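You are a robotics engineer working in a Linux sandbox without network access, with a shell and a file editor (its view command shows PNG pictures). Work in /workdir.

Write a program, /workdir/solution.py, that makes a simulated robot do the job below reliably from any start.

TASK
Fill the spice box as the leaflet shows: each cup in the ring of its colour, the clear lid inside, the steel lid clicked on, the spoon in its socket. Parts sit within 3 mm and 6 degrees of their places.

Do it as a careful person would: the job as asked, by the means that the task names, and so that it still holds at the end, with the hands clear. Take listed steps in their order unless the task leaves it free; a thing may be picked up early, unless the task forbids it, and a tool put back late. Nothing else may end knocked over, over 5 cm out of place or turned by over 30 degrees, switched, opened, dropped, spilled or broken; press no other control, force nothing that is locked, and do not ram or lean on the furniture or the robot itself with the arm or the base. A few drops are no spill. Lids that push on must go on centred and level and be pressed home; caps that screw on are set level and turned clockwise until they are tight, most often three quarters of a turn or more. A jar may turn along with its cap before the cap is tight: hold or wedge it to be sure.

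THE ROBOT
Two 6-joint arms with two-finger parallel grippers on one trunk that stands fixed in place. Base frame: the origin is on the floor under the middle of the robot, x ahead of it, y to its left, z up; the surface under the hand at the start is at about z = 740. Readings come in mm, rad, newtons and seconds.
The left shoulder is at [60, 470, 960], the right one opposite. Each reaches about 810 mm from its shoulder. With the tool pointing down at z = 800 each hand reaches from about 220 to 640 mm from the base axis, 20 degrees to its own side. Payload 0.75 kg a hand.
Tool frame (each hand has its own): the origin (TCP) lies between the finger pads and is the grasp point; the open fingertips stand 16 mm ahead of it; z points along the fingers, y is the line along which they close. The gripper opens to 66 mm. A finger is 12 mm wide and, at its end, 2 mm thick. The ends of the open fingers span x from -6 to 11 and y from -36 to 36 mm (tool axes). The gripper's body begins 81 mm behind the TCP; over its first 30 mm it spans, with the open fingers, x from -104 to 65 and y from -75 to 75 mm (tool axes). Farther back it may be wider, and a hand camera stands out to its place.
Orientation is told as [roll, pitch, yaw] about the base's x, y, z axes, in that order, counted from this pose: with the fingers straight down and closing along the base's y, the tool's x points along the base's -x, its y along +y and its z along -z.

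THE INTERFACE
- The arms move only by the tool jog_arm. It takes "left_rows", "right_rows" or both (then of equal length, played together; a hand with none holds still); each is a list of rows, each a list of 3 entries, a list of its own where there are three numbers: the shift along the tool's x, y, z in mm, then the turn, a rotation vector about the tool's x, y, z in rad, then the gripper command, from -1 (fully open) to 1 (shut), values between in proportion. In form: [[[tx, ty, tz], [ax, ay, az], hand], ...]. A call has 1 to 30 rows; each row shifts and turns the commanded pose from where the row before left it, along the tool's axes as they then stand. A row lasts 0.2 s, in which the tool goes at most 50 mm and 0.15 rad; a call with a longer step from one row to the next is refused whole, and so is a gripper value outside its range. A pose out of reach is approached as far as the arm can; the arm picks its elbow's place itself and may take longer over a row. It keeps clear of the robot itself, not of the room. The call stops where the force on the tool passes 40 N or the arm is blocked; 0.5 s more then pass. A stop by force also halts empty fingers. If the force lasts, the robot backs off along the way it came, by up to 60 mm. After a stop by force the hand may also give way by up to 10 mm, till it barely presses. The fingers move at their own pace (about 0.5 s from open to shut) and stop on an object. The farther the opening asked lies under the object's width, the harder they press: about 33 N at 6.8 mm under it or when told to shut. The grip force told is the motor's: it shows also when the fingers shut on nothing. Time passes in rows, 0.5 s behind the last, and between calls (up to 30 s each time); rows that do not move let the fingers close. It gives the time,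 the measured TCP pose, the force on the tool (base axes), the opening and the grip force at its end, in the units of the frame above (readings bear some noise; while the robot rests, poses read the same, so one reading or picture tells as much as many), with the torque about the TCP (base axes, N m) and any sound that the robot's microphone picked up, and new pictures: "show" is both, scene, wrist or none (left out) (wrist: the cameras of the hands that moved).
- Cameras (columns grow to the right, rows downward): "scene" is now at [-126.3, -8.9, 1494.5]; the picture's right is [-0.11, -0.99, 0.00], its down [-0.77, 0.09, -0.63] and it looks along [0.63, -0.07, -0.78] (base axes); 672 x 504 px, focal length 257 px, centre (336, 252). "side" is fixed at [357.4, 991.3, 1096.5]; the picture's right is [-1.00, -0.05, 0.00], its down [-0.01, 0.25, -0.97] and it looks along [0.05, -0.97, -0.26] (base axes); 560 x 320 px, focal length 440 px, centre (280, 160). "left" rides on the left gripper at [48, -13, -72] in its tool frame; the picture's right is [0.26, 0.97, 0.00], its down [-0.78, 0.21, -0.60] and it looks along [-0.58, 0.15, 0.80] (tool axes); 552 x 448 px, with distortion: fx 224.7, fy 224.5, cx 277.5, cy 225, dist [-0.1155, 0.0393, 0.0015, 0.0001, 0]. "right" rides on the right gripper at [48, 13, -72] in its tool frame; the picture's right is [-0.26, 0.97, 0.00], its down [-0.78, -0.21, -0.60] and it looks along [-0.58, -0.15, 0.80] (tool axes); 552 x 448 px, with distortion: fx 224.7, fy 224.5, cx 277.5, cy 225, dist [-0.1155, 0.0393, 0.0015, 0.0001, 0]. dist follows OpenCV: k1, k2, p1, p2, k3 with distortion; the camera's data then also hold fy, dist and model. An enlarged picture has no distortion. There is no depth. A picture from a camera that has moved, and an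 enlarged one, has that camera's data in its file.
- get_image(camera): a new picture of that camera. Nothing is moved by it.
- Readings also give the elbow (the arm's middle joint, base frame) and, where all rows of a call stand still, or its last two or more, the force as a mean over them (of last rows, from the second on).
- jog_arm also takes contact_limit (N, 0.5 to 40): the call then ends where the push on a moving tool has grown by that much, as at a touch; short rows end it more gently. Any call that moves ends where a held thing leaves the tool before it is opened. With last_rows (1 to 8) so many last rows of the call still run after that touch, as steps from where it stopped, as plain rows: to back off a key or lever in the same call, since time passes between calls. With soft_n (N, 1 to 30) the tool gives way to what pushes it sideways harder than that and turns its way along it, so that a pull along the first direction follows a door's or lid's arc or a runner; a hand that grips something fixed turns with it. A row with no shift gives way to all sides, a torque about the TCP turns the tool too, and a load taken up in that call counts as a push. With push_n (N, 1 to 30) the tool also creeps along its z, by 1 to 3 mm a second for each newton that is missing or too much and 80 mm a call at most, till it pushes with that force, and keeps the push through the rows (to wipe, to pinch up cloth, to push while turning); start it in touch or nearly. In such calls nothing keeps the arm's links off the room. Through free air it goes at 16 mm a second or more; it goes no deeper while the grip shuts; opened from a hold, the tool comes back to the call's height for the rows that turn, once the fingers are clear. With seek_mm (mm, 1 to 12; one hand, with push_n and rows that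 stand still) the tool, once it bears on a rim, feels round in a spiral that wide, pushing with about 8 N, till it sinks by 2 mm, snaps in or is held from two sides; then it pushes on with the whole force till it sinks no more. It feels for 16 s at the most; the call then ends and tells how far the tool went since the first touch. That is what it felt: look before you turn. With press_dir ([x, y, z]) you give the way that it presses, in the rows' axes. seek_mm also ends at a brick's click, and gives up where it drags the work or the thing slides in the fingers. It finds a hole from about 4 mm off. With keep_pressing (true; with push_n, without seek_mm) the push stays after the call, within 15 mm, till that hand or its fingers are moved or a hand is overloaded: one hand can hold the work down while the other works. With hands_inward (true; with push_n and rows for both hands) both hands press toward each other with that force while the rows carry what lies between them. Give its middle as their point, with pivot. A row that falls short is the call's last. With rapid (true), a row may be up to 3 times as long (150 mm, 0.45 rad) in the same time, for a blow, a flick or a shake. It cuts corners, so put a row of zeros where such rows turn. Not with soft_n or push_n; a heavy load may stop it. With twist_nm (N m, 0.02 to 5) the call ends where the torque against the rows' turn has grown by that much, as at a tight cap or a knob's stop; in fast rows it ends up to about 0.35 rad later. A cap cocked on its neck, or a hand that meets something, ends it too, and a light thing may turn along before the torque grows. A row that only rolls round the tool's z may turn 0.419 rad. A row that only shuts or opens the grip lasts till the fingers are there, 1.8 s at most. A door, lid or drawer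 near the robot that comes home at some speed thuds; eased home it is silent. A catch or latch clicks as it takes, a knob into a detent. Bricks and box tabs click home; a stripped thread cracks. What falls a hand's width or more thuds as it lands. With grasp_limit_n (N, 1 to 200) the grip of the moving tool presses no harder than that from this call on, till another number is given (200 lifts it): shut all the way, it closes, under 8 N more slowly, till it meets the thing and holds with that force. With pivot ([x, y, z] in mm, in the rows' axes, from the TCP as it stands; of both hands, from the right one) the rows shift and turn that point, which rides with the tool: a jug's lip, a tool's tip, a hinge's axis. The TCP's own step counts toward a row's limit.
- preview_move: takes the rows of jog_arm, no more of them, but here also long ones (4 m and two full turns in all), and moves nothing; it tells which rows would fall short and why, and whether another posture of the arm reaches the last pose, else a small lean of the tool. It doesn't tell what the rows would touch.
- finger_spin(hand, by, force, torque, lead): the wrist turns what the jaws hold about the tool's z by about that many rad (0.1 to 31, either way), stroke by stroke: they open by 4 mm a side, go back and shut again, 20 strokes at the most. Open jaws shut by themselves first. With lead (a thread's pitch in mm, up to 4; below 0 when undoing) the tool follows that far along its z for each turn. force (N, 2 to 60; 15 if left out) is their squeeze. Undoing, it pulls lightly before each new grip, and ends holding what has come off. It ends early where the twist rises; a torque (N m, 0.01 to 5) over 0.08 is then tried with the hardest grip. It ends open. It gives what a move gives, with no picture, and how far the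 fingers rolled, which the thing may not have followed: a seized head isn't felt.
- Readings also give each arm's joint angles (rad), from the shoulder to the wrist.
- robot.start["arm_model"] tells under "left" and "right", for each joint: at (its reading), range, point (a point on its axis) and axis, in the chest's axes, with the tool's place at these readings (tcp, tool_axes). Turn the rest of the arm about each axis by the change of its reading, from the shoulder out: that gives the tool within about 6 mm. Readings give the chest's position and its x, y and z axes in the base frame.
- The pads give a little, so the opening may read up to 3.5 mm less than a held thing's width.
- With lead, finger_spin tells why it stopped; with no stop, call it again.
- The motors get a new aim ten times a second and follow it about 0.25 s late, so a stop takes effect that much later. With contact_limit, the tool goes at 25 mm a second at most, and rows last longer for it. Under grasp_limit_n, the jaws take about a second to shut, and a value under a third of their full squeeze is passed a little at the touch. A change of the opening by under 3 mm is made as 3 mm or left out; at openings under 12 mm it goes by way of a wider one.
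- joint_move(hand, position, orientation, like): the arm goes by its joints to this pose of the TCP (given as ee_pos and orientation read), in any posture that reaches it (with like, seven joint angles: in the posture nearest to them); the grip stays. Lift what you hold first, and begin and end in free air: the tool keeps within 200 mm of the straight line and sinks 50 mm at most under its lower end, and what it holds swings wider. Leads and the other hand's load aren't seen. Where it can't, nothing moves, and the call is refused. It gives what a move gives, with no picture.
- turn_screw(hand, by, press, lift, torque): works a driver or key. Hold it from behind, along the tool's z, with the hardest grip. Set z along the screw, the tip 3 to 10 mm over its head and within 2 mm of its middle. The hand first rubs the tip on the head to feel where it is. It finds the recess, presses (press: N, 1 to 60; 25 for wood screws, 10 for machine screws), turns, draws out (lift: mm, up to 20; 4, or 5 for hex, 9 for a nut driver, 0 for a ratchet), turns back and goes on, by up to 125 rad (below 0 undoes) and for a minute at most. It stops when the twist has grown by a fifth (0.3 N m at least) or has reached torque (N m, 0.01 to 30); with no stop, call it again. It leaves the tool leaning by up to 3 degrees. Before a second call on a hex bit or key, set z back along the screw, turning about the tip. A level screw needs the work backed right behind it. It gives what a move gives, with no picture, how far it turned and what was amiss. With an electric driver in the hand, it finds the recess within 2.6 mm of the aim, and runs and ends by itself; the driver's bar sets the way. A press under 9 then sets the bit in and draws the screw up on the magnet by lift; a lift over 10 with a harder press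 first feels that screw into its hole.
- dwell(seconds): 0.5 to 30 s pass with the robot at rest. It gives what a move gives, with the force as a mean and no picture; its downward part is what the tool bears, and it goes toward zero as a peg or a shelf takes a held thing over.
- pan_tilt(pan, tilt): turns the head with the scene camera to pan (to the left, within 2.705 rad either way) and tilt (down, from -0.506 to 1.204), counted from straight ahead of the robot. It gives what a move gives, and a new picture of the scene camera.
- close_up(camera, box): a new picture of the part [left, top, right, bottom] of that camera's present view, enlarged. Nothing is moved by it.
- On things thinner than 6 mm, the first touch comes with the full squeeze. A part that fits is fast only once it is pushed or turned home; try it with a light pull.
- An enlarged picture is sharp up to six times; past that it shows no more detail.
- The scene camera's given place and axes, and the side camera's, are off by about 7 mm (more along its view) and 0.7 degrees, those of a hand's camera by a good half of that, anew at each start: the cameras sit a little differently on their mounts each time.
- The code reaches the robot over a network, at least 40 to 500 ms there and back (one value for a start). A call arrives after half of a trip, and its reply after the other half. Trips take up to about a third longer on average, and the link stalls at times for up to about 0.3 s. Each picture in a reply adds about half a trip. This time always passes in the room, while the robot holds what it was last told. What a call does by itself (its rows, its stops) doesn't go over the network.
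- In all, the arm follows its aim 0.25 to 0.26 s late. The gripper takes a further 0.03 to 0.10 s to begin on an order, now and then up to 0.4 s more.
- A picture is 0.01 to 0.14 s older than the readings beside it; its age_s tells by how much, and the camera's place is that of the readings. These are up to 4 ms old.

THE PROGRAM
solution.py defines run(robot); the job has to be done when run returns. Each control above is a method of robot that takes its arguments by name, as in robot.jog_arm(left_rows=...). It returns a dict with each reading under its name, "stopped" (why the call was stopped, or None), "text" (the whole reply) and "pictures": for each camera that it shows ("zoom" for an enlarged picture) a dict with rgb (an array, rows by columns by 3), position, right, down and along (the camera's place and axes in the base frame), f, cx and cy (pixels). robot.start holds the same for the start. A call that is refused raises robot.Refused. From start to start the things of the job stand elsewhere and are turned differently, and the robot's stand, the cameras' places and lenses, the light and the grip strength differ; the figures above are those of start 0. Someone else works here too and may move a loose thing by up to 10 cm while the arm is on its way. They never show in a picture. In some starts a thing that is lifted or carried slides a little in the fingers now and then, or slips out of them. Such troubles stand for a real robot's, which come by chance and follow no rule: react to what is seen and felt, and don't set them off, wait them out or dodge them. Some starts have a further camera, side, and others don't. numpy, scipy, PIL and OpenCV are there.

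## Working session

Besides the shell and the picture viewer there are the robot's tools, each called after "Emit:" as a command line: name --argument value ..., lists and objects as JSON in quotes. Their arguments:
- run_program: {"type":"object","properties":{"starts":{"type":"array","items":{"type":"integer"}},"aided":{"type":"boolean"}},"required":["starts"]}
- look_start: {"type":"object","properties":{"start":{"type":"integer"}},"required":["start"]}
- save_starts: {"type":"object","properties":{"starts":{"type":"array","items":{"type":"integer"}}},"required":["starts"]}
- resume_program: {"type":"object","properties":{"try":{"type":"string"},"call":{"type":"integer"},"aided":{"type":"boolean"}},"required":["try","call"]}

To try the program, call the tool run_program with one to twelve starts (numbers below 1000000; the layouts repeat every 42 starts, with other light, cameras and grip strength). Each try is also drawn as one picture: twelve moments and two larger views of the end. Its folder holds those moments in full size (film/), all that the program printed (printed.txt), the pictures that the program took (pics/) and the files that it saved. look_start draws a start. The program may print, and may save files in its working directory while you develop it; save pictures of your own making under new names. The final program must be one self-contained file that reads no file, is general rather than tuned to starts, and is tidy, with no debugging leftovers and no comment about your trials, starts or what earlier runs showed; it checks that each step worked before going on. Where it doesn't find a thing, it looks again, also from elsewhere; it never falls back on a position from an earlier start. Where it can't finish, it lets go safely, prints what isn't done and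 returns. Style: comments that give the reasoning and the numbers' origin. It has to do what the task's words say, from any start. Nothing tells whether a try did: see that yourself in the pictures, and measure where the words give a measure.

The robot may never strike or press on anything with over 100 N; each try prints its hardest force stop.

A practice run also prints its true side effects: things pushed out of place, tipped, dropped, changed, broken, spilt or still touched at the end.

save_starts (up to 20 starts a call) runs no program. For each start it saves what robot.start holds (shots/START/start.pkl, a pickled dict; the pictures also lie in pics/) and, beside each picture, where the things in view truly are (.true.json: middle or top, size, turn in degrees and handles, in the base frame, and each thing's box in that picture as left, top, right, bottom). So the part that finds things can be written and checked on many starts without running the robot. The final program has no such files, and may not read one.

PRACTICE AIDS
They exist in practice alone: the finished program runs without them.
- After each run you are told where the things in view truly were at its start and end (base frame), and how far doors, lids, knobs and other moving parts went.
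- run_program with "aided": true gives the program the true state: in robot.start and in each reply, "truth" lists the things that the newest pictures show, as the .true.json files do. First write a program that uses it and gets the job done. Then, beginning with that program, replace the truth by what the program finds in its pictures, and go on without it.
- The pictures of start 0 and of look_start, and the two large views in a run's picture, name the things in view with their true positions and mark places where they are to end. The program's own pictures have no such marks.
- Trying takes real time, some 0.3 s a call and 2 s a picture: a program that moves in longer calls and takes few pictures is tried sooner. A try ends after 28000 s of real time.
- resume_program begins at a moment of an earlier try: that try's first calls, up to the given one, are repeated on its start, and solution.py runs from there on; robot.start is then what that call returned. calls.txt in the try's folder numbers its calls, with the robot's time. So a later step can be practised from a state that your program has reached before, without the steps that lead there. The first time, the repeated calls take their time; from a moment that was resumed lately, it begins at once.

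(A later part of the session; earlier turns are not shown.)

Emit:
run_program --starts '[20,21,22,23,24,25,26,27,28,29]'

```text
start 20: the program ran to its end; ended at 558 s after 343 calls; force stops 0; side effects: none; picture: runs/025_start20/film.png
truly, at the start (base frame, mm): spice box middle [523.0, 29.0, 768.0], turned -85.0 degrees; cup holder middle [554.0, -346.0, 759.0], turned 65.0 degrees; salt cup middle [400.0, -220.0, 770.0], turned -90.0 degrees; turmeric cup middle [269.0, -325.0, 766.0], turned -84.0 degrees; mustard seed cup middle [476.0, -162.0, 770.0], turned -173.0 degrees; fennel cup middle [395.0, -285.0, 770.0], turned -123.0 degrees; chilli powder cup middle [604.0, -150.0, 770.0], turned 141.0 degrees; cumin cup middle [314.0, -221.0, 770.0], turned -165.0 degrees; rock salt cup middle [395.0, -145.0, 770.0], turned -90.0 degrees; clear inner lid middle [358.0, 247.0, 759.0], turned -86.0 degrees; spice spoon middle [315.0, -140.0, 791.0], turned -90.0 degrees; spice box lid middle [497.0, 383.0, 774.0], turned -86.0 degrees; spice board middle [450.0, -265.0, 755.0], turned -90.0 degrees; lid board middle [431.0, 318.0, 744.0], turned -86.0 degrees
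truly, at the end (base frame, mm): spice box middle [512.0, 31.0, 768.0], turned -81.0 degrees; cup holder middle [509.0, 43.0, 755.0], turned -81.0 degrees; salt cup middle [509.0, 44.0, 766.0], turned -126.0 degrees; turmeric cup middle [518.0, -11.0, 766.0], turned 152.0 degrees; mustard seed cup middle [562.0, 23.0, 766.0], turned 121.0 degrees; fennel cup middle [553.0, 78.0, 766.0], turned -144.0 degrees; chilli powder cup middle [501.0, 99.0, 766.0], turned -165.0 degrees; cumin cup middle [458.0, 64.0, 766.0], turned -171.0 degrees; rock salt cup middle [467.0, 8.0, 766.0], turned 173.0 degrees; clear inner lid middle [511.0, 43.0, 798.0], turned -62.0 degrees; spice spoon middle [525.0, -62.0, 792.0], turned -81.0 degrees; spice box lid middle [510.0, 44.0, 813.0], turned -106.0 degrees; lid board middle [431.0, 318.0, 744.0], turned -86.0 degrees; spice board middle [450.0, -265.0, 755.0], turned -90.0 degrees; yellow t-shirt middle [633.0, -590.0, 772.0], its own corners (two of the hem, then the upper outer ends) [[554.0, -595.0, 741.0], [626.0, -587.0, 741.0], [682.0, -689.0, 741.0], [579.0, -513.0, 741.0]], the middle of its top edge [717.0, -613.0, 745.0], 21% lying open; blue napkin middle [641.0, 618.0, 765.0], its own corners [[600.0, 626.0, 741.0], [638.0, 728.0, 741.0], [592.0, 637.0, 789.0], [707.0, 494.0, 743.0]], 21% lying open
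The spice box is filled and closed, and the spoon is in its socket.

start 21: the program ran to its end; ended at 501 s after 341 calls; force stops 0; side effects: none; picture: runs/025_start21/film.png
truly, at the start (base frame, mm): spice box middle [472.0, 19.0, 768.0], turned -86.0 degrees; cup holder middle [541.0, -371.0, 759.0], turned -120.0 degrees; salt cup middle [387.0, -236.0, 770.0], turned 85.0 degrees; turmeric cup middle [309.0, -356.0, 770.0], turned 11.0 degrees; mustard seed cup middle [282.0, -21.0, 761.0], turned -119.0 degrees; fennel cup middle [384.0, -326.0, 770.0], turned 34.0 degrees; chilli powder cup middle [596.0, -199.0, 770.0], turned 125.0 degrees; cumin cup middle [321.0, -202.0, 770.0], turned -92.0 degrees; rock salt cup middle [459.0, -181.0, 770.0], turned -129.0 degrees; clear inner lid middle [372.0, 241.0, 759.0], turned -92.0 degrees; spice spoon middle [315.0, -140.0, 791.0], turned -90.0 degrees; spice box lid middle [524.0, 363.0, 774.0], turned -92.0 degrees; spice board middle [450.0, -265.0, 755.0], turned -90.0 degrees; lid board middle [452.0, 305.0, 744.0], turned -92.0 degrees
truly, at the end (base frame, mm): spice box middle [442.0, -4.0, 768.0], turned -88.0 degrees; cup holder middle [442.0, 10.0, 755.0], turned -88.0 degrees; salt cup middle [443.0, 9.0, 766.0], turned 134.0 degrees; turmeric cup middle [444.0, -47.0, 766.0], turned 27.0 degrees; mustard seed cup middle [491.0, -17.0, 766.0], turned -103.0 degrees; fennel cup middle [490.0, 39.0, 766.0], turned -145.0 degrees; chilli powder cup middle [441.0, 65.0, 766.0], turned 171.0 degrees; cumin cup middle [393.0, 36.0, 766.0], turned -88.0 degrees; rock salt cup middle [396.0, -19.0, 766.0], turned -127.0 degrees; clear inner lid middle [443.0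, 8.0, 798.0], turned -135.0 degrees; spice spoon middle [445.0, -97.0, 792.0], turned -88.0 degrees; spice box lid middle [442.0, 9.0, 813.0], turned -120.0 degrees; lid board middle [452.0, 305.0, 744.0], turned -92.0 degrees; spice board middle [450.0, -266.0, 755.0], turned -90.0 degrees; yellow t-shirt middle [633.0, -591.0, 772.0], its own corners (two of the hem, then the upper outer ends) [[554.0, -595.0, 741.0], [626.0, -587.0, 741.0], [682.0, -689.0, 741.0], [578.0, -514.0, 741.0]], the middle of its top edge [717.0, -614.0, 745.0], 21% lying open; blue napkin middle [642.0, 618.0, 765.0], its own corners [[600.0, 626.0, 741.0], [638.0, 728.0, 741.0], [592.0, 637.0, 789.0], [707.0, 494.0, 743.0]], 21% lying open
Trouble: the left hand does not see the steel lid where it should be.
The spice box is filled and closed, and the spoon is in its socket.

start 22: the program ran to its end; ended at 685 s after 358 calls; force stops 0; side effects: none; picture: runs/025_start22/film.png
truly, at the start (base frame, mm): spice box middle [490.0, 68.0, 768.0], turned -90.0 degrees; cup holder middle [571.0, -276.0, 759.0], turned 94.0 degrees; salt cup middle [396.0, -171.0, 770.0], turned -89.0 degrees; turmeric cup middle [349.0, -368.0, 770.0], turned -139.0 degrees; mustard seed cup middle [444.0, -89.0, 770.0], turned -78.0 degrees; fennel cup middle [388.0, -248.0, 770.0], turned -89.0 degrees; chilli powder cup middle [585.0, -110.0, 770.0], turned 43.0 degrees; cumin cup middle [315.0, -174.0, 770.0], turned 57.0 degrees; rock salt cup middle [311.0, 3.0, 761.0], turned -113.0 degrees; clear inner lid middle [360.0, 278.0, 759.0], turned -88.0 degrees; spice spoon middle [309.0, -93.0, 791.0], turned -89.0 degrees; spice box lid middle [504.0, 409.0, 774.0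], turned -88.0 degrees; lid board middle [436.0, 347.0, 744.0], turned -88.0 degrees; spice board middle [447.0, -215.0, 755.0], turned -89.0 degrees
truly, at the end (base frame, mm): spice box middle [461.0, 51.0, 768.0], turned -87.0 degrees; cup holder middle [461.0, 64.0, 755.0], turned -87.0 degrees; salt cup middle [461.0, 63.0, 766.0], turned -72.0 degrees; turmeric cup middle [462.0, 7.0, 766.0], turned -59.0 degrees; mustard seed cup middle [510.0, 39.0, 766.0], turned -150.0 degrees; fennel cup middle [508.0, 94.0, 766.0], turned -116.0 degrees; chilli powder cup middle [458.0, 120.0, 766.0], turned 76.0 degrees; cumin cup middle [412.0, 88.0, 766.0], turned -89.0 degrees; rock salt cup middle [414.0, 35.0, 766.0], turned -20.0 degrees; clear inner lid middle [460.0, 63.0, 798.0], turned -112.0 degrees; spice spoon middle [464.0, -42.0, 792.0], turned -88.0 degrees; spice box lid middle [461.0, 64.0, 813.0], turned -141.0 degrees; lid board middle [436.0, 347.0, 744.0], turned -88.0 degrees; yellow t-shirt middle [633.0, -541.0, 772.0], its own corners (two of the hem, then the upper outer ends) [[554.0, -545.0, 741.0], [626.0, -537.0, 741.0], [682.0, -639.0, 741.0], [578.0, -464.0, 741.0]], the middle of its top edge [717.0, -564.0, 745.0], 21% lying open; blue napkin middle [642.0, 668.0, 765.0], its own corners [[600.0, 676.0, 741.0], [638.0, 778.0, 741.0], [592.0, 687.0, 789.0], [707.0, 544.0, 743.0]], 21% lying open; spice board middle [447.0, -215.0, 755.0], turned -89.0 degrees
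The spice box is filled and closed, and the spoon is in its socket.

start 23: the program ran to its end; ended at 544 s after 354 calls; force stops 0; side effects: none; picture: runs/025_start23/film.png
truly, at the start (base frame, mm): spice box middle [478.0, 26.0, 768.0], turned -89.0 degrees; cup holder middle [556.0, -365.0, 756.0], turned 123.0 degrees; salt cup middle [400.0, -220.0, 770.0], turned -90.0 degrees; turmeric cup middle [390.0, -375.0, 770.0], turned -90.0 degrees; mustard seed cup middle [510.0, -135.0, 770.0], turned -90.0 degrees; fennel cup middle [390.0, -297.0, 770.0], turned -90.0 degrees; chilli powder cup middle [563.0, -194.0, 770.0], turned 5.0 degrees; cumin cup middle [308.0, -196.0, 770.0], turned -124.0 degrees; rock salt cup middle [308.0, -39.0, 761.0], turned -43.0 degrees; clear inner lid middle [372.0, 242.0, 759.0], turned -86.0 degrees; spice spoon middle [315.0, -140.0, 791.0], turned -90.0 degrees; spice box lid middle [510.0, 379.0, 774.0], turned -86.0 degrees; lid board middle [445.0, 314.0, 744.0], turned -86.0 degrees; spice board middle [450.0, -265.0, 755.0], turned -90.0 degrees; spice box leaflet middle [780.0, 100.0, 873.0], turned -89.0 degrees
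truly, at the end (base frame, mm): spice box middle [449.0, 24.0, 768.0], turned -89.0 degrees; cup holder middle [448.0, 37.0, 755.0], turned -90.0 degrees; salt cup middle [448.0, 37.0, 766.0], turned -75.0 degrees; turmeric cup middle [448.0, -19.0, 766.0], turned -15.0 degrees; mustard seed cup middle [498.0, 9.0, 766.0], turned -104.0 degrees; fennel cup middle [496.0, 65.0, 766.0], turned -14.0 degrees; chilli powder cup middle [449.0, 94.0, 766.0], turned 52.0 degrees; cumin cup middle [399.0, 64.0, 766.0], turned -93.0 degrees; rock salt cup middle [399.0, 9.0, 766.0], turned -28.0 degrees; clear inner lid middle [448.0, 37.0, 798.0], turned -100.0 degrees; spice spoon middle [449.0, -69.0, 792.0], turned -90.0 degrees; spice box lid middle [449.0, 37.0, 813.0], turned -117.0 degrees; lid board middle [445.0, 314.0, 744.0], turned -86.0 degrees; spice board middle [450.0, -265.0, 755.0], turned -90.0 degrees; yellow t-shirt middle [633.0, -590.0, 772.0], its own corners (two of the hem, then the upper outer ends) [[554.0, -595.0, 741.0], [626.0, -587.0, 741.0], [682.0, -689.0, 741.0], [579.0, -513.0, 741.0]], the middle of its top edge [717.0, -613.0, 745.0], 21% lying open; blue napkin middle [641.0, 618.0, 765.0], its own corners [[600.0, 626.0, 741.0], [638.0, 728.0, 741.0], [592.0, 637.0, 789.0], [707.0, 494.0, 743.0]], 21% lying open
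Trouble: the left hand does not see the steel lid where it should be.
The spice box is filled and closed, and the spoon is in its socket.

start 24: the program ran to its end; ended at 519 s after 356 calls; force stops 0; side effects: none; picture: runs/025_start24/film.png
truly, at the start (base frame, mm): spice box middle [490.0, 18.0, 768.0], turned -90.0 degrees; cup holder middle [573.0, -350.0, 756.0], turned -171.0 degrees; salt cup middle [400.0, -220.0, 770.0], turned -90.0 degrees; turmeric cup middle [362.0, -365.0, 770.0], turned 139.0 degrees; mustard seed cup middle [490.0, -156.0, 770.0], turned -1.0 degrees; fennel cup middle [434.0, -338.0, 770.0], turned 170.0 degrees; chilli powder cup middle [597.0, -134.0, 770.0], turned 20.0 degrees; cumin cup middle [320.0, -255.0, 770.0], turned -90.0 degrees; rock salt cup middle [326.0, -43.0, 761.0], turned -151.0 degrees; clear inner lid middle [355.0, 248.0, 759.0], turned -95.0 degrees; spice spoon middle [315.0, -140.0, 791.0], turned -90.0 degrees; spice box lid middle [515.0, 360.0, 774.0], turned -95.0 degrees; spice board middle [450.0, -265.0, 755.0], turned -90.0 degrees; lid board middle [439.0, 307.0, 744.0], turned -95.0 degrees
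truly, at the end (base frame, mm): spice box middle [459.0, 19.0, 768.0], turned -86.0 degrees; cup holder middle [459.0, 32.0, 755.0], turned -86.0 degrees; salt cup middle [459.0, 32.0, 766.0], turned -87.0 degrees; turmeric cup middle [462.0, -23.0, 766.0], turned -142.0 degrees; mustard seed cup middle [509.0, 7.0, 766.0], turned -58.0 degrees; fennel cup middle [506.0, 63.0, 766.0], turned -127.0 degrees; chilli powder cup middle [456.0, 89.0, 766.0], turned 54.0 degrees; cumin cup middle [408.0, 57.0, 766.0], turned -161.0 degrees; rock salt cup middle [413.0, 2.0, 766.0], turned -56.0 degrees; clear inner lid middle [458.0, 32.0, 798.0], turned -91.0 degrees; spice spoon middle [465.0, -74.0, 792.0], turned -86.0 degrees; spice box lid middle [458.0, 32.0, 813.0], turned -135.0 degrees; lid board middle [439.0, 307.0, 744.0], turned -95.0 degrees; spice board middle [450.0, -265.0, 755.0], turned -90.0 degrees; yellow t-shirt middle [633.0, -591.0, 772.0], its own corners (two of the hem, then the upper outer ends) [[554.0, -595.0, 741.0], [626.0, -587.0, 741.0], [682.0, -689.0, 741.0], [578.0, -514.0, 741.0]], the middle of its top edge [717.0, -614.0, 745.0], 21% lying open; blue napkin middle [642.0, 618.0, 765.0], its own corners [[600.0, 626.0, 741.0], [638.0, 728.0, 741.0], [592.0, 637.0, 789.0], [707.0, 494.0, 743.0]], 21% lying open
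The spice box is filled and closed, and the spoon is in its socket.

start 25: the program ran to its end; ended at 540 s after 384 calls; force stops 0; side effects: none; picture: runs/025_start25/film.png
truly, at the start (base frame, mm): spice box middle [490.0, 18.0, 768.0], turned -90.0 degrees; cup holder middle [527.0, -331.0, 759.0], turned -90.0 degrees; salt cup middle [400.0, -220.0, 770.0], turned -90.0 degrees; turmeric cup middle [300.0, -351.0, 770.0], turned -35.0 degrees; mustard seed cup middle [490.0, -164.0, 770.0], turned 132.0 degrees; fennel cup middle [390.0, -366.0, 770.0], turned 101.0 degrees; chilli powder cup middle [557.0, -188.0, 770.0], turned -174.0 degrees; cumin cup middle [319.0, -17.0, 761.0], turned -47.0 degrees; rock salt cup middle [402.0, -124.0, 770.0], turned 147.0 degrees; clear inner lid middle [376.0, 233.0, 759.0], turned -91.0 degrees; spice spoon middle [315.0, -140.0, 791.0], turned -90.0 degrees; spice box lid middle [525.0, 358.0, 774.0], turned -91.0 degrees; spice board middle [450.0, -265.0, 755.0], turned -90.0 degrees; lid board middle [454.0, 298.0, 744.0], turned -91.0 degrees
truly, at the end (base frame, mm): spice box middle [461.0, 16.0, 768.0], turned -85.0 degrees; cup holder middle [459.0, 29.0, 755.0], turned -85.0 degrees; salt cup middle [458.0, 30.0, 766.0], turned -100.0 degrees; turmeric cup middle [464.0, -26.0, 766.0], turned -14.0 degrees; mustard seed cup middle [510.0, 5.0, 766.0], turned -179.0 degrees; fennel cup middle [505.0, 62.0, 766.0], turned 76.0 degrees; chilli powder cup middle [454.0, 85.0, 766.0], turned -108.0 degrees; cumin cup middle [408.0, 51.0, 766.0], turned 33.0 degrees; rock salt cup middle [413.0, -2.0, 766.0], turned 92.0 degrees; clear inner lid middle [459.0, 28.0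, 798.0], turned -115.0 degrees; spice spoon middle [469.0, -77.0, 792.0], turned -84.0 degrees; spice box lid middle [459.0, 29.0, 813.0], turned -130.0 degrees; lid board middle [454.0, 298.0, 744.0], turned -91.0 degrees; spice board middle [450.0, -265.0, 755.0], turned -90.0 degrees; yellow t-shirt middle [633.0, -591.0, 772.0], its own corners (two of the hem, then the upper outer ends) [[554.0, -595.0, 741.0], [626.0, -587.0, 741.0], [682.0, -689.0, 741.0], [578.0, -514.0, 741.0]], the middle of its top edge [717.0, -614.0, 745.0], 21% lying open; blue napkin middle [642.0, 618.0, 765.0], its own corners [[600.0, 626.0, 741.0], [638.0, 728.0, 741.0], [592.0, 637.0, 789.0], [707.0, 494.0, 743.0]], 21% lying open
The spice box is filled and closed, and the spoon is in its socket.

start 26: the program ran to its end; ended at 687 s after 401 calls; force stops 0; side effects: none; picture: runs/025_start26/film.png
truly, at the start (base frame, mm): spice box middle [576.0, 73.0, 768.0], turned -91.0 degrees; cup holder middle [598.0, -307.0, 759.0], turned 115.0 degrees; salt cup middle [426.0, -179.0, 770.0], turned -134.0 degrees; turmeric cup middle [345.0, -258.0, 770.0], turned -128.0 degrees; mustard seed cup middle [442.0, -106.0, 770.0], turned 73.0 degrees; fennel cup middle [440.0, -251.0, 770.0], turned -89.0 degrees; chilli powder cup middle [620.0, -113.0, 770.0], turned 71.0 degrees; cumin cup middle [505.0, -162.0, 770.0], turned -90.0 degrees; rock salt cup middle [340.0, -161.0, 770.0], turned -95.0 degrees; clear inner lid middle [434.0, 296.0, 759.0], turned -86.0 degrees; spice spoon middle [362.0, -95.0, 791.0], turned -89.0 degrees; spice box lid middle [573.0, 432.0, 774.0], turned -86.0 degrees; spice board middle [500.0, -218.0, 755.0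], turned -89.0 degrees
truly, at the end (base frame, mm): spice box middle [540.0, 75.0, 768.0], turned -90.0 degrees; cup holder middle [540.0, 89.0, 755.0], turned -91.0 degrees; salt cup middle [540.0, 88.0, 766.0], turned -151.0 degrees; turmeric cup middle [541.0, 33.0, 766.0], turned -70.0 degrees; mustard seed cup middle [589.0, 60.0, 766.0], turned -64.0 degrees; fennel cup middle [589.0, 115.0, 766.0], turned -135.0 degrees; chilli powder cup middle [540.0, 146.0, 766.0], turned 176.0 degrees; cumin cup middle [492.0, 117.0, 766.0], turned -77.0 degrees; rock salt cup middle [491.0, 61.0, 766.0], turned -120.0 degrees; clear inner lid middle [540.0, 89.0, 798.0], turned -102.0 degrees; spice spoon middle [541.0, -18.0, 792.0], turned -88.0 degrees; spice box lid middle [540.0, 88.0, 813.0], turned -146.0 degrees; lid board middle [507.0, 367.0, 744.0], turned -86.0 degrees; yellow t-shirt middle [683.0, -541.0, 772.0], its own corners (two of the hem, then the upper outer ends) [[604.0, -545.0, 741.0], [676.0, -537.0, 741.0], [732.0, -639.0, 741.0], [628.0, -464.0, 741.0]], the middle of its top edge [767.0, -564.0, 745.0], 21% lying open; spice board middle [499.0, -218.0, 755.0], turned -89.0 degrees
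Trouble: as the chilli sits in the fingers, it cannot be put down there.
The spice box is filled and closed, and the spoon is in its socket.

start 27: the program ran to its end; ended at 615 s after 389 calls; force stops 0; side effects: none; picture: runs/025_start27/film.png
truly, at the start (base frame, mm): spice box middle [484.0, 15.0, 768.0], turned -90.0 degrees; cup holder middle [537.0, -307.0, 759.0], turned -114.0 degrees; salt cup middle [388.0, -227.0, 770.0], turned -88.0 degrees; turmeric cup middle [383.0, -382.0, 770.0], turned -88.0 degrees; mustard seed cup middle [406.0, -151.0, 770.0], turned -21.0 degrees; fennel cup middle [380.0, -304.0, 770.0], turned -88.0 degrees; chilli powder cup middle [551.0, -147.0, 770.0], turned -88.0 degrees; cumin cup middle [289.0, -253.0, 770.0], turned 86.0 degrees; rock salt cup middle [317.0, -62.0, 761.0], turned 53.0 degrees; clear inner lid middle [357.0, 235.0, 759.0], turned -91.0 degrees; spice spoon middle [301.0, -149.0, 791.0], turned -88.0 degrees; spice box lid middle [507.0, 359.0, 774.0], turned -91.0 degrees; spice board middle [439.0, -270.0, 755.0], turned -88.0 degrees; lid board middle [436.0, 300.0, 744.0], turned -91.0 degrees; spice box leaflet middle [760.0, 119.0, 873.0], turned -91.0 degrees
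truly, at the end (base frame, mm): spice box middle [462.0, 15.0, 768.0], turned -90.0 degrees; cup holder middle [461.0, 28.0, 755.0], turned -90.0 degrees; salt cup middle [462.0, 28.0, 766.0], turned -89.0 degrees; turmeric cup middle [460.0, -27.0, 766.0], turned -13.0 degrees; mustard seed cup middle [510.0, 0.0, 766.0], turned 68.0 degrees; fennel cup middle [510.0, 56.0, 766.0], turned -14.0 degrees; chilli powder cup middle [462.0, 85.0, 766.0], turned -89.0 degrees; cumin cup middle [413.0, 55.0, 766.0], turned 25.0 degrees; rock salt cup middle [413.0, 0.0, 766.0], turned 82.0 degrees; clear inner lid middle [462.0, 26.0, 798.0], turned -137.0 degrees; spice spoon middle [461.0, -78.0, 792.0], turned -91.0 degrees; spice box lid middle [462.0, 28.0, 813.0], turned -121.0 degrees; lid board middle [436.0, 300.0, 744.0], turned -91.0 degrees; spice board middle [441.0, -270.0, 755.0], turned -89.0 degrees; yellow t-shirt middle [633.0, -590.0, 772.0], its own corners (two of the hem, then the upper outer ends) [[554.0, -595.0, 741.0], [626.0, -587.0, 741.0], [682.0, -689.0, 741.0], [579.0, -513.0, 741.0]], the middle of its top edge [717.0, -613.0, 745.0], 21% lying open; blue napkin middle [641.0, 618.0, 765.0], its own corners [[600.0, 626.0, 741.0], [638.0, 728.0, 741.0], [592.0, 637.0, 789.0], [707.0, 494.0, 743.0]], 21% lying open
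Trouble: as the chilli sits in the fingers, it cannot be put down there.
The spice box is filled and closed, and the spoon is in its socket.

start 28: the program ran to its end; ended at 557 s after 343 calls; force stops 0; side effects: none; picture: runs/025_start28/film.png
truly, at the start (base frame, mm): spice box middle [540.0, -76.0, 768.0], turned -88.0 degrees; cup holder middle [603.0, -468.0, 759.0], turned -13.0 degrees; salt cup middle [449.0, -323.0, 770.0], turned -88.0 degrees; turmeric cup middle [343.0, -433.0, 770.0], turned 144.0 degrees; mustard seed cup middle [384.0, -319.0, 770.0], turned 55.0 degrees; fennel cup middle [443.0, -401.0, 770.0], turned -88.0 degrees; chilli powder cup middle [600.0, -283.0, 770.0], turned 140.0 degrees; cumin cup middle [354.0, -140.0, 761.0], turned -37.0 degrees; rock salt cup middle [441.0, -249.0, 770.0], turned -88.0 degrees; clear inner lid middle [409.0, 147.0, 759.0], turned -91.0 degrees; spice spoon middle [361.0, -247.0, 791.0], turned -88.0 degrees; spice box lid middle [559.0, 271.0, 774.0], turned -91.0 degrees; spice board middle [501.0, -366.0, 755.0], turned -88.0 degrees; lid board middle [488.0, 212.0, 744.0], turned -91.0 degrees
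truly, at the end (base frame, mm): spice box middle [519.0, -74.0, 768.0], turned -85.0 degrees; cup holder middle [518.0, -60.0, 755.0], turned -85.0 degrees; salt cup middle [518.0, -60.0, 766.0], turned -68.0 degrees; turmeric cup middle [524.0, -116.0, 766.0], turned -145.0 degrees; mustard seed cup middle [568.0, -85.0, 766.0], turned -75.0 degrees; fennel cup middle [565.0, -28.0, 766.0], turned -22.0 degrees; chilli powder cup middle [513.0, -4.0, 766.0], turned -126.0 degrees; cumin cup middle [468.0, -37.0, 766.0], turned -107.0 degrees; rock salt cup middle [472.0, -93.0, 766.0], turned -65.0 degrees; clear inner lid middle [518.0, -62.0, 798.0], turned -130.0 degrees; spice spoon middle [528.0, -166.0, 792.0], turned -86.0 degrees; spice box lid middle [518.0, -61.0, 813.0], turned -118.0 degrees; spice board middle [501.0, -366.0, 755.0], turned -88.0 degrees; blue napkin middle [692.0, 518.0, 765.0], its own corners [[650.0, 526.0, 741.0], [688.0, 628.0, 741.0], [642.0, 537.0, 789.0], [757.0, 394.0, 743.0]], 21% lying open; lid board middle [488.0, 212.0, 744.0], turned -91.0 degrees
The spice box is filled and closed, and the spoon is in its socket.

start 29: the program ran to its end; ended at 602 s after 406 calls; force stops 0; side effects: none; picture: runs/025_start29/film.png
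truly, at the start (base frame, mm): spice box middle [492.0, 22.0, 768.0], turned -83.0 degrees; cup holder middle [529.0, -334.0, 759.0], turned -89.0 degrees; salt cup middle [398.0, -367.0, 770.0], turned -39.0 degrees; turmeric cup middle [308.0, -406.0, 770.0], turned 6.0 degrees; mustard seed cup middle [488.0, -182.0, 770.0], turned 84.0 degrees; fennel cup middle [391.0, -302.0, 770.0], turned -89.0 degrees; chilli powder cup middle [554.0, -165.0, 770.0], turned 9.0 degrees; cumin cup middle [379.0, -187.0, 770.0], turned 45.0 degrees; rock salt cup middle [346.0, -63.0, 761.0], turned 65.0 degrees; clear inner lid middle [376.0, 248.0, 759.0], turned -87.0 degrees; spice spoon middle [314.0, -146.0, 791.0], turned -89.0 degrees; spice box lid middle [516.0, 382.0, 774.0], turned -87.0 degrees; spice board middle [451.0, -269.0, 755.0], turned -89.0 degrees
truly, at the end (base frame, mm): spice box middle [458.0, 24.0, 768.0], turned -85.0 degrees; cup holder middle [457.0, 36.0, 755.0], turned -85.0 degrees; salt cup middle [456.0, 36.0, 766.0], turned -49.0 degrees; turmeric cup middle [463.0, -18.0, 766.0], turned 130.0 degrees; mustard seed cup middle [507.0, 13.0, 766.0], turned 29.0 degrees; fennel cup middle [503.0, 68.0, 766.0], turned -115.0 degrees; chilli powder cup middle [452.0, 93.0, 766.0], turned 43.0 degrees; cumin cup middle [407.0, 60.0, 766.0], turned -11.0 degrees; rock salt cup middle [412.0, 6.0, 766.0], turned -6.0 degrees; clear inner lid middle [458.0, 36.0, 798.0], turned -113.0 degrees; spice spoon middle [465.0, -70.0, 792.0], turned -85.0 degrees; spice box lid middle [457.0, 37.0, 813.0], turned -128.0 degrees; lid board middle [450.0, 318.0, 744.0], turned -87.0 degrees; spice board middle [451.0, -269.0, 755.0], turned -89.0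 degrees; yellow t-shirt middle [633.0, -591.0, 772.0], its own corners (two of the hem, then the upper outer ends) [[554.0, -595.0, 741.0], [626.0, -587.0, 741.0], [682.0, -689.0, 741.0], [578.0, -514.0, 741.0]], the middle of its top edge [717.0, -614.0, 745.0], 21% lying open; blue napkin middle [642.0, 618.0, 765.0], its own corners [[600.0, 626.0, 741.0], [638.0, 728.0, 741.0], [592.0, 637.0, 789.0], [707.0, 494.0, 743.0]], 21% lying open
Trouble: the hand does not get the spoon over its place.
The spice box is filled and closed, and the spoon is in its socket.
```

```bash
cd /workdir; cmp solution.py dev/good025.py && echo same; wc solution.py; ls runs | tail -15; ls runs/025_start29; cat runs/025_start29/printed.txt
```

```text
same
  1936  13756 103144 solution.py
024_start138
024_start140
024_start142
024_start144
024_start145
025_start20
025_start21
025_start22
025_start23
025_start24
025_start25
025_start26
025_start27
025_start28
025_start29
calls.txt
film
film.png
pics
printed.txt
solution.py
Trouble: the hand does not get the spoon over its place.
The spice box is filled and closed, and the spoon is in its socket.
```

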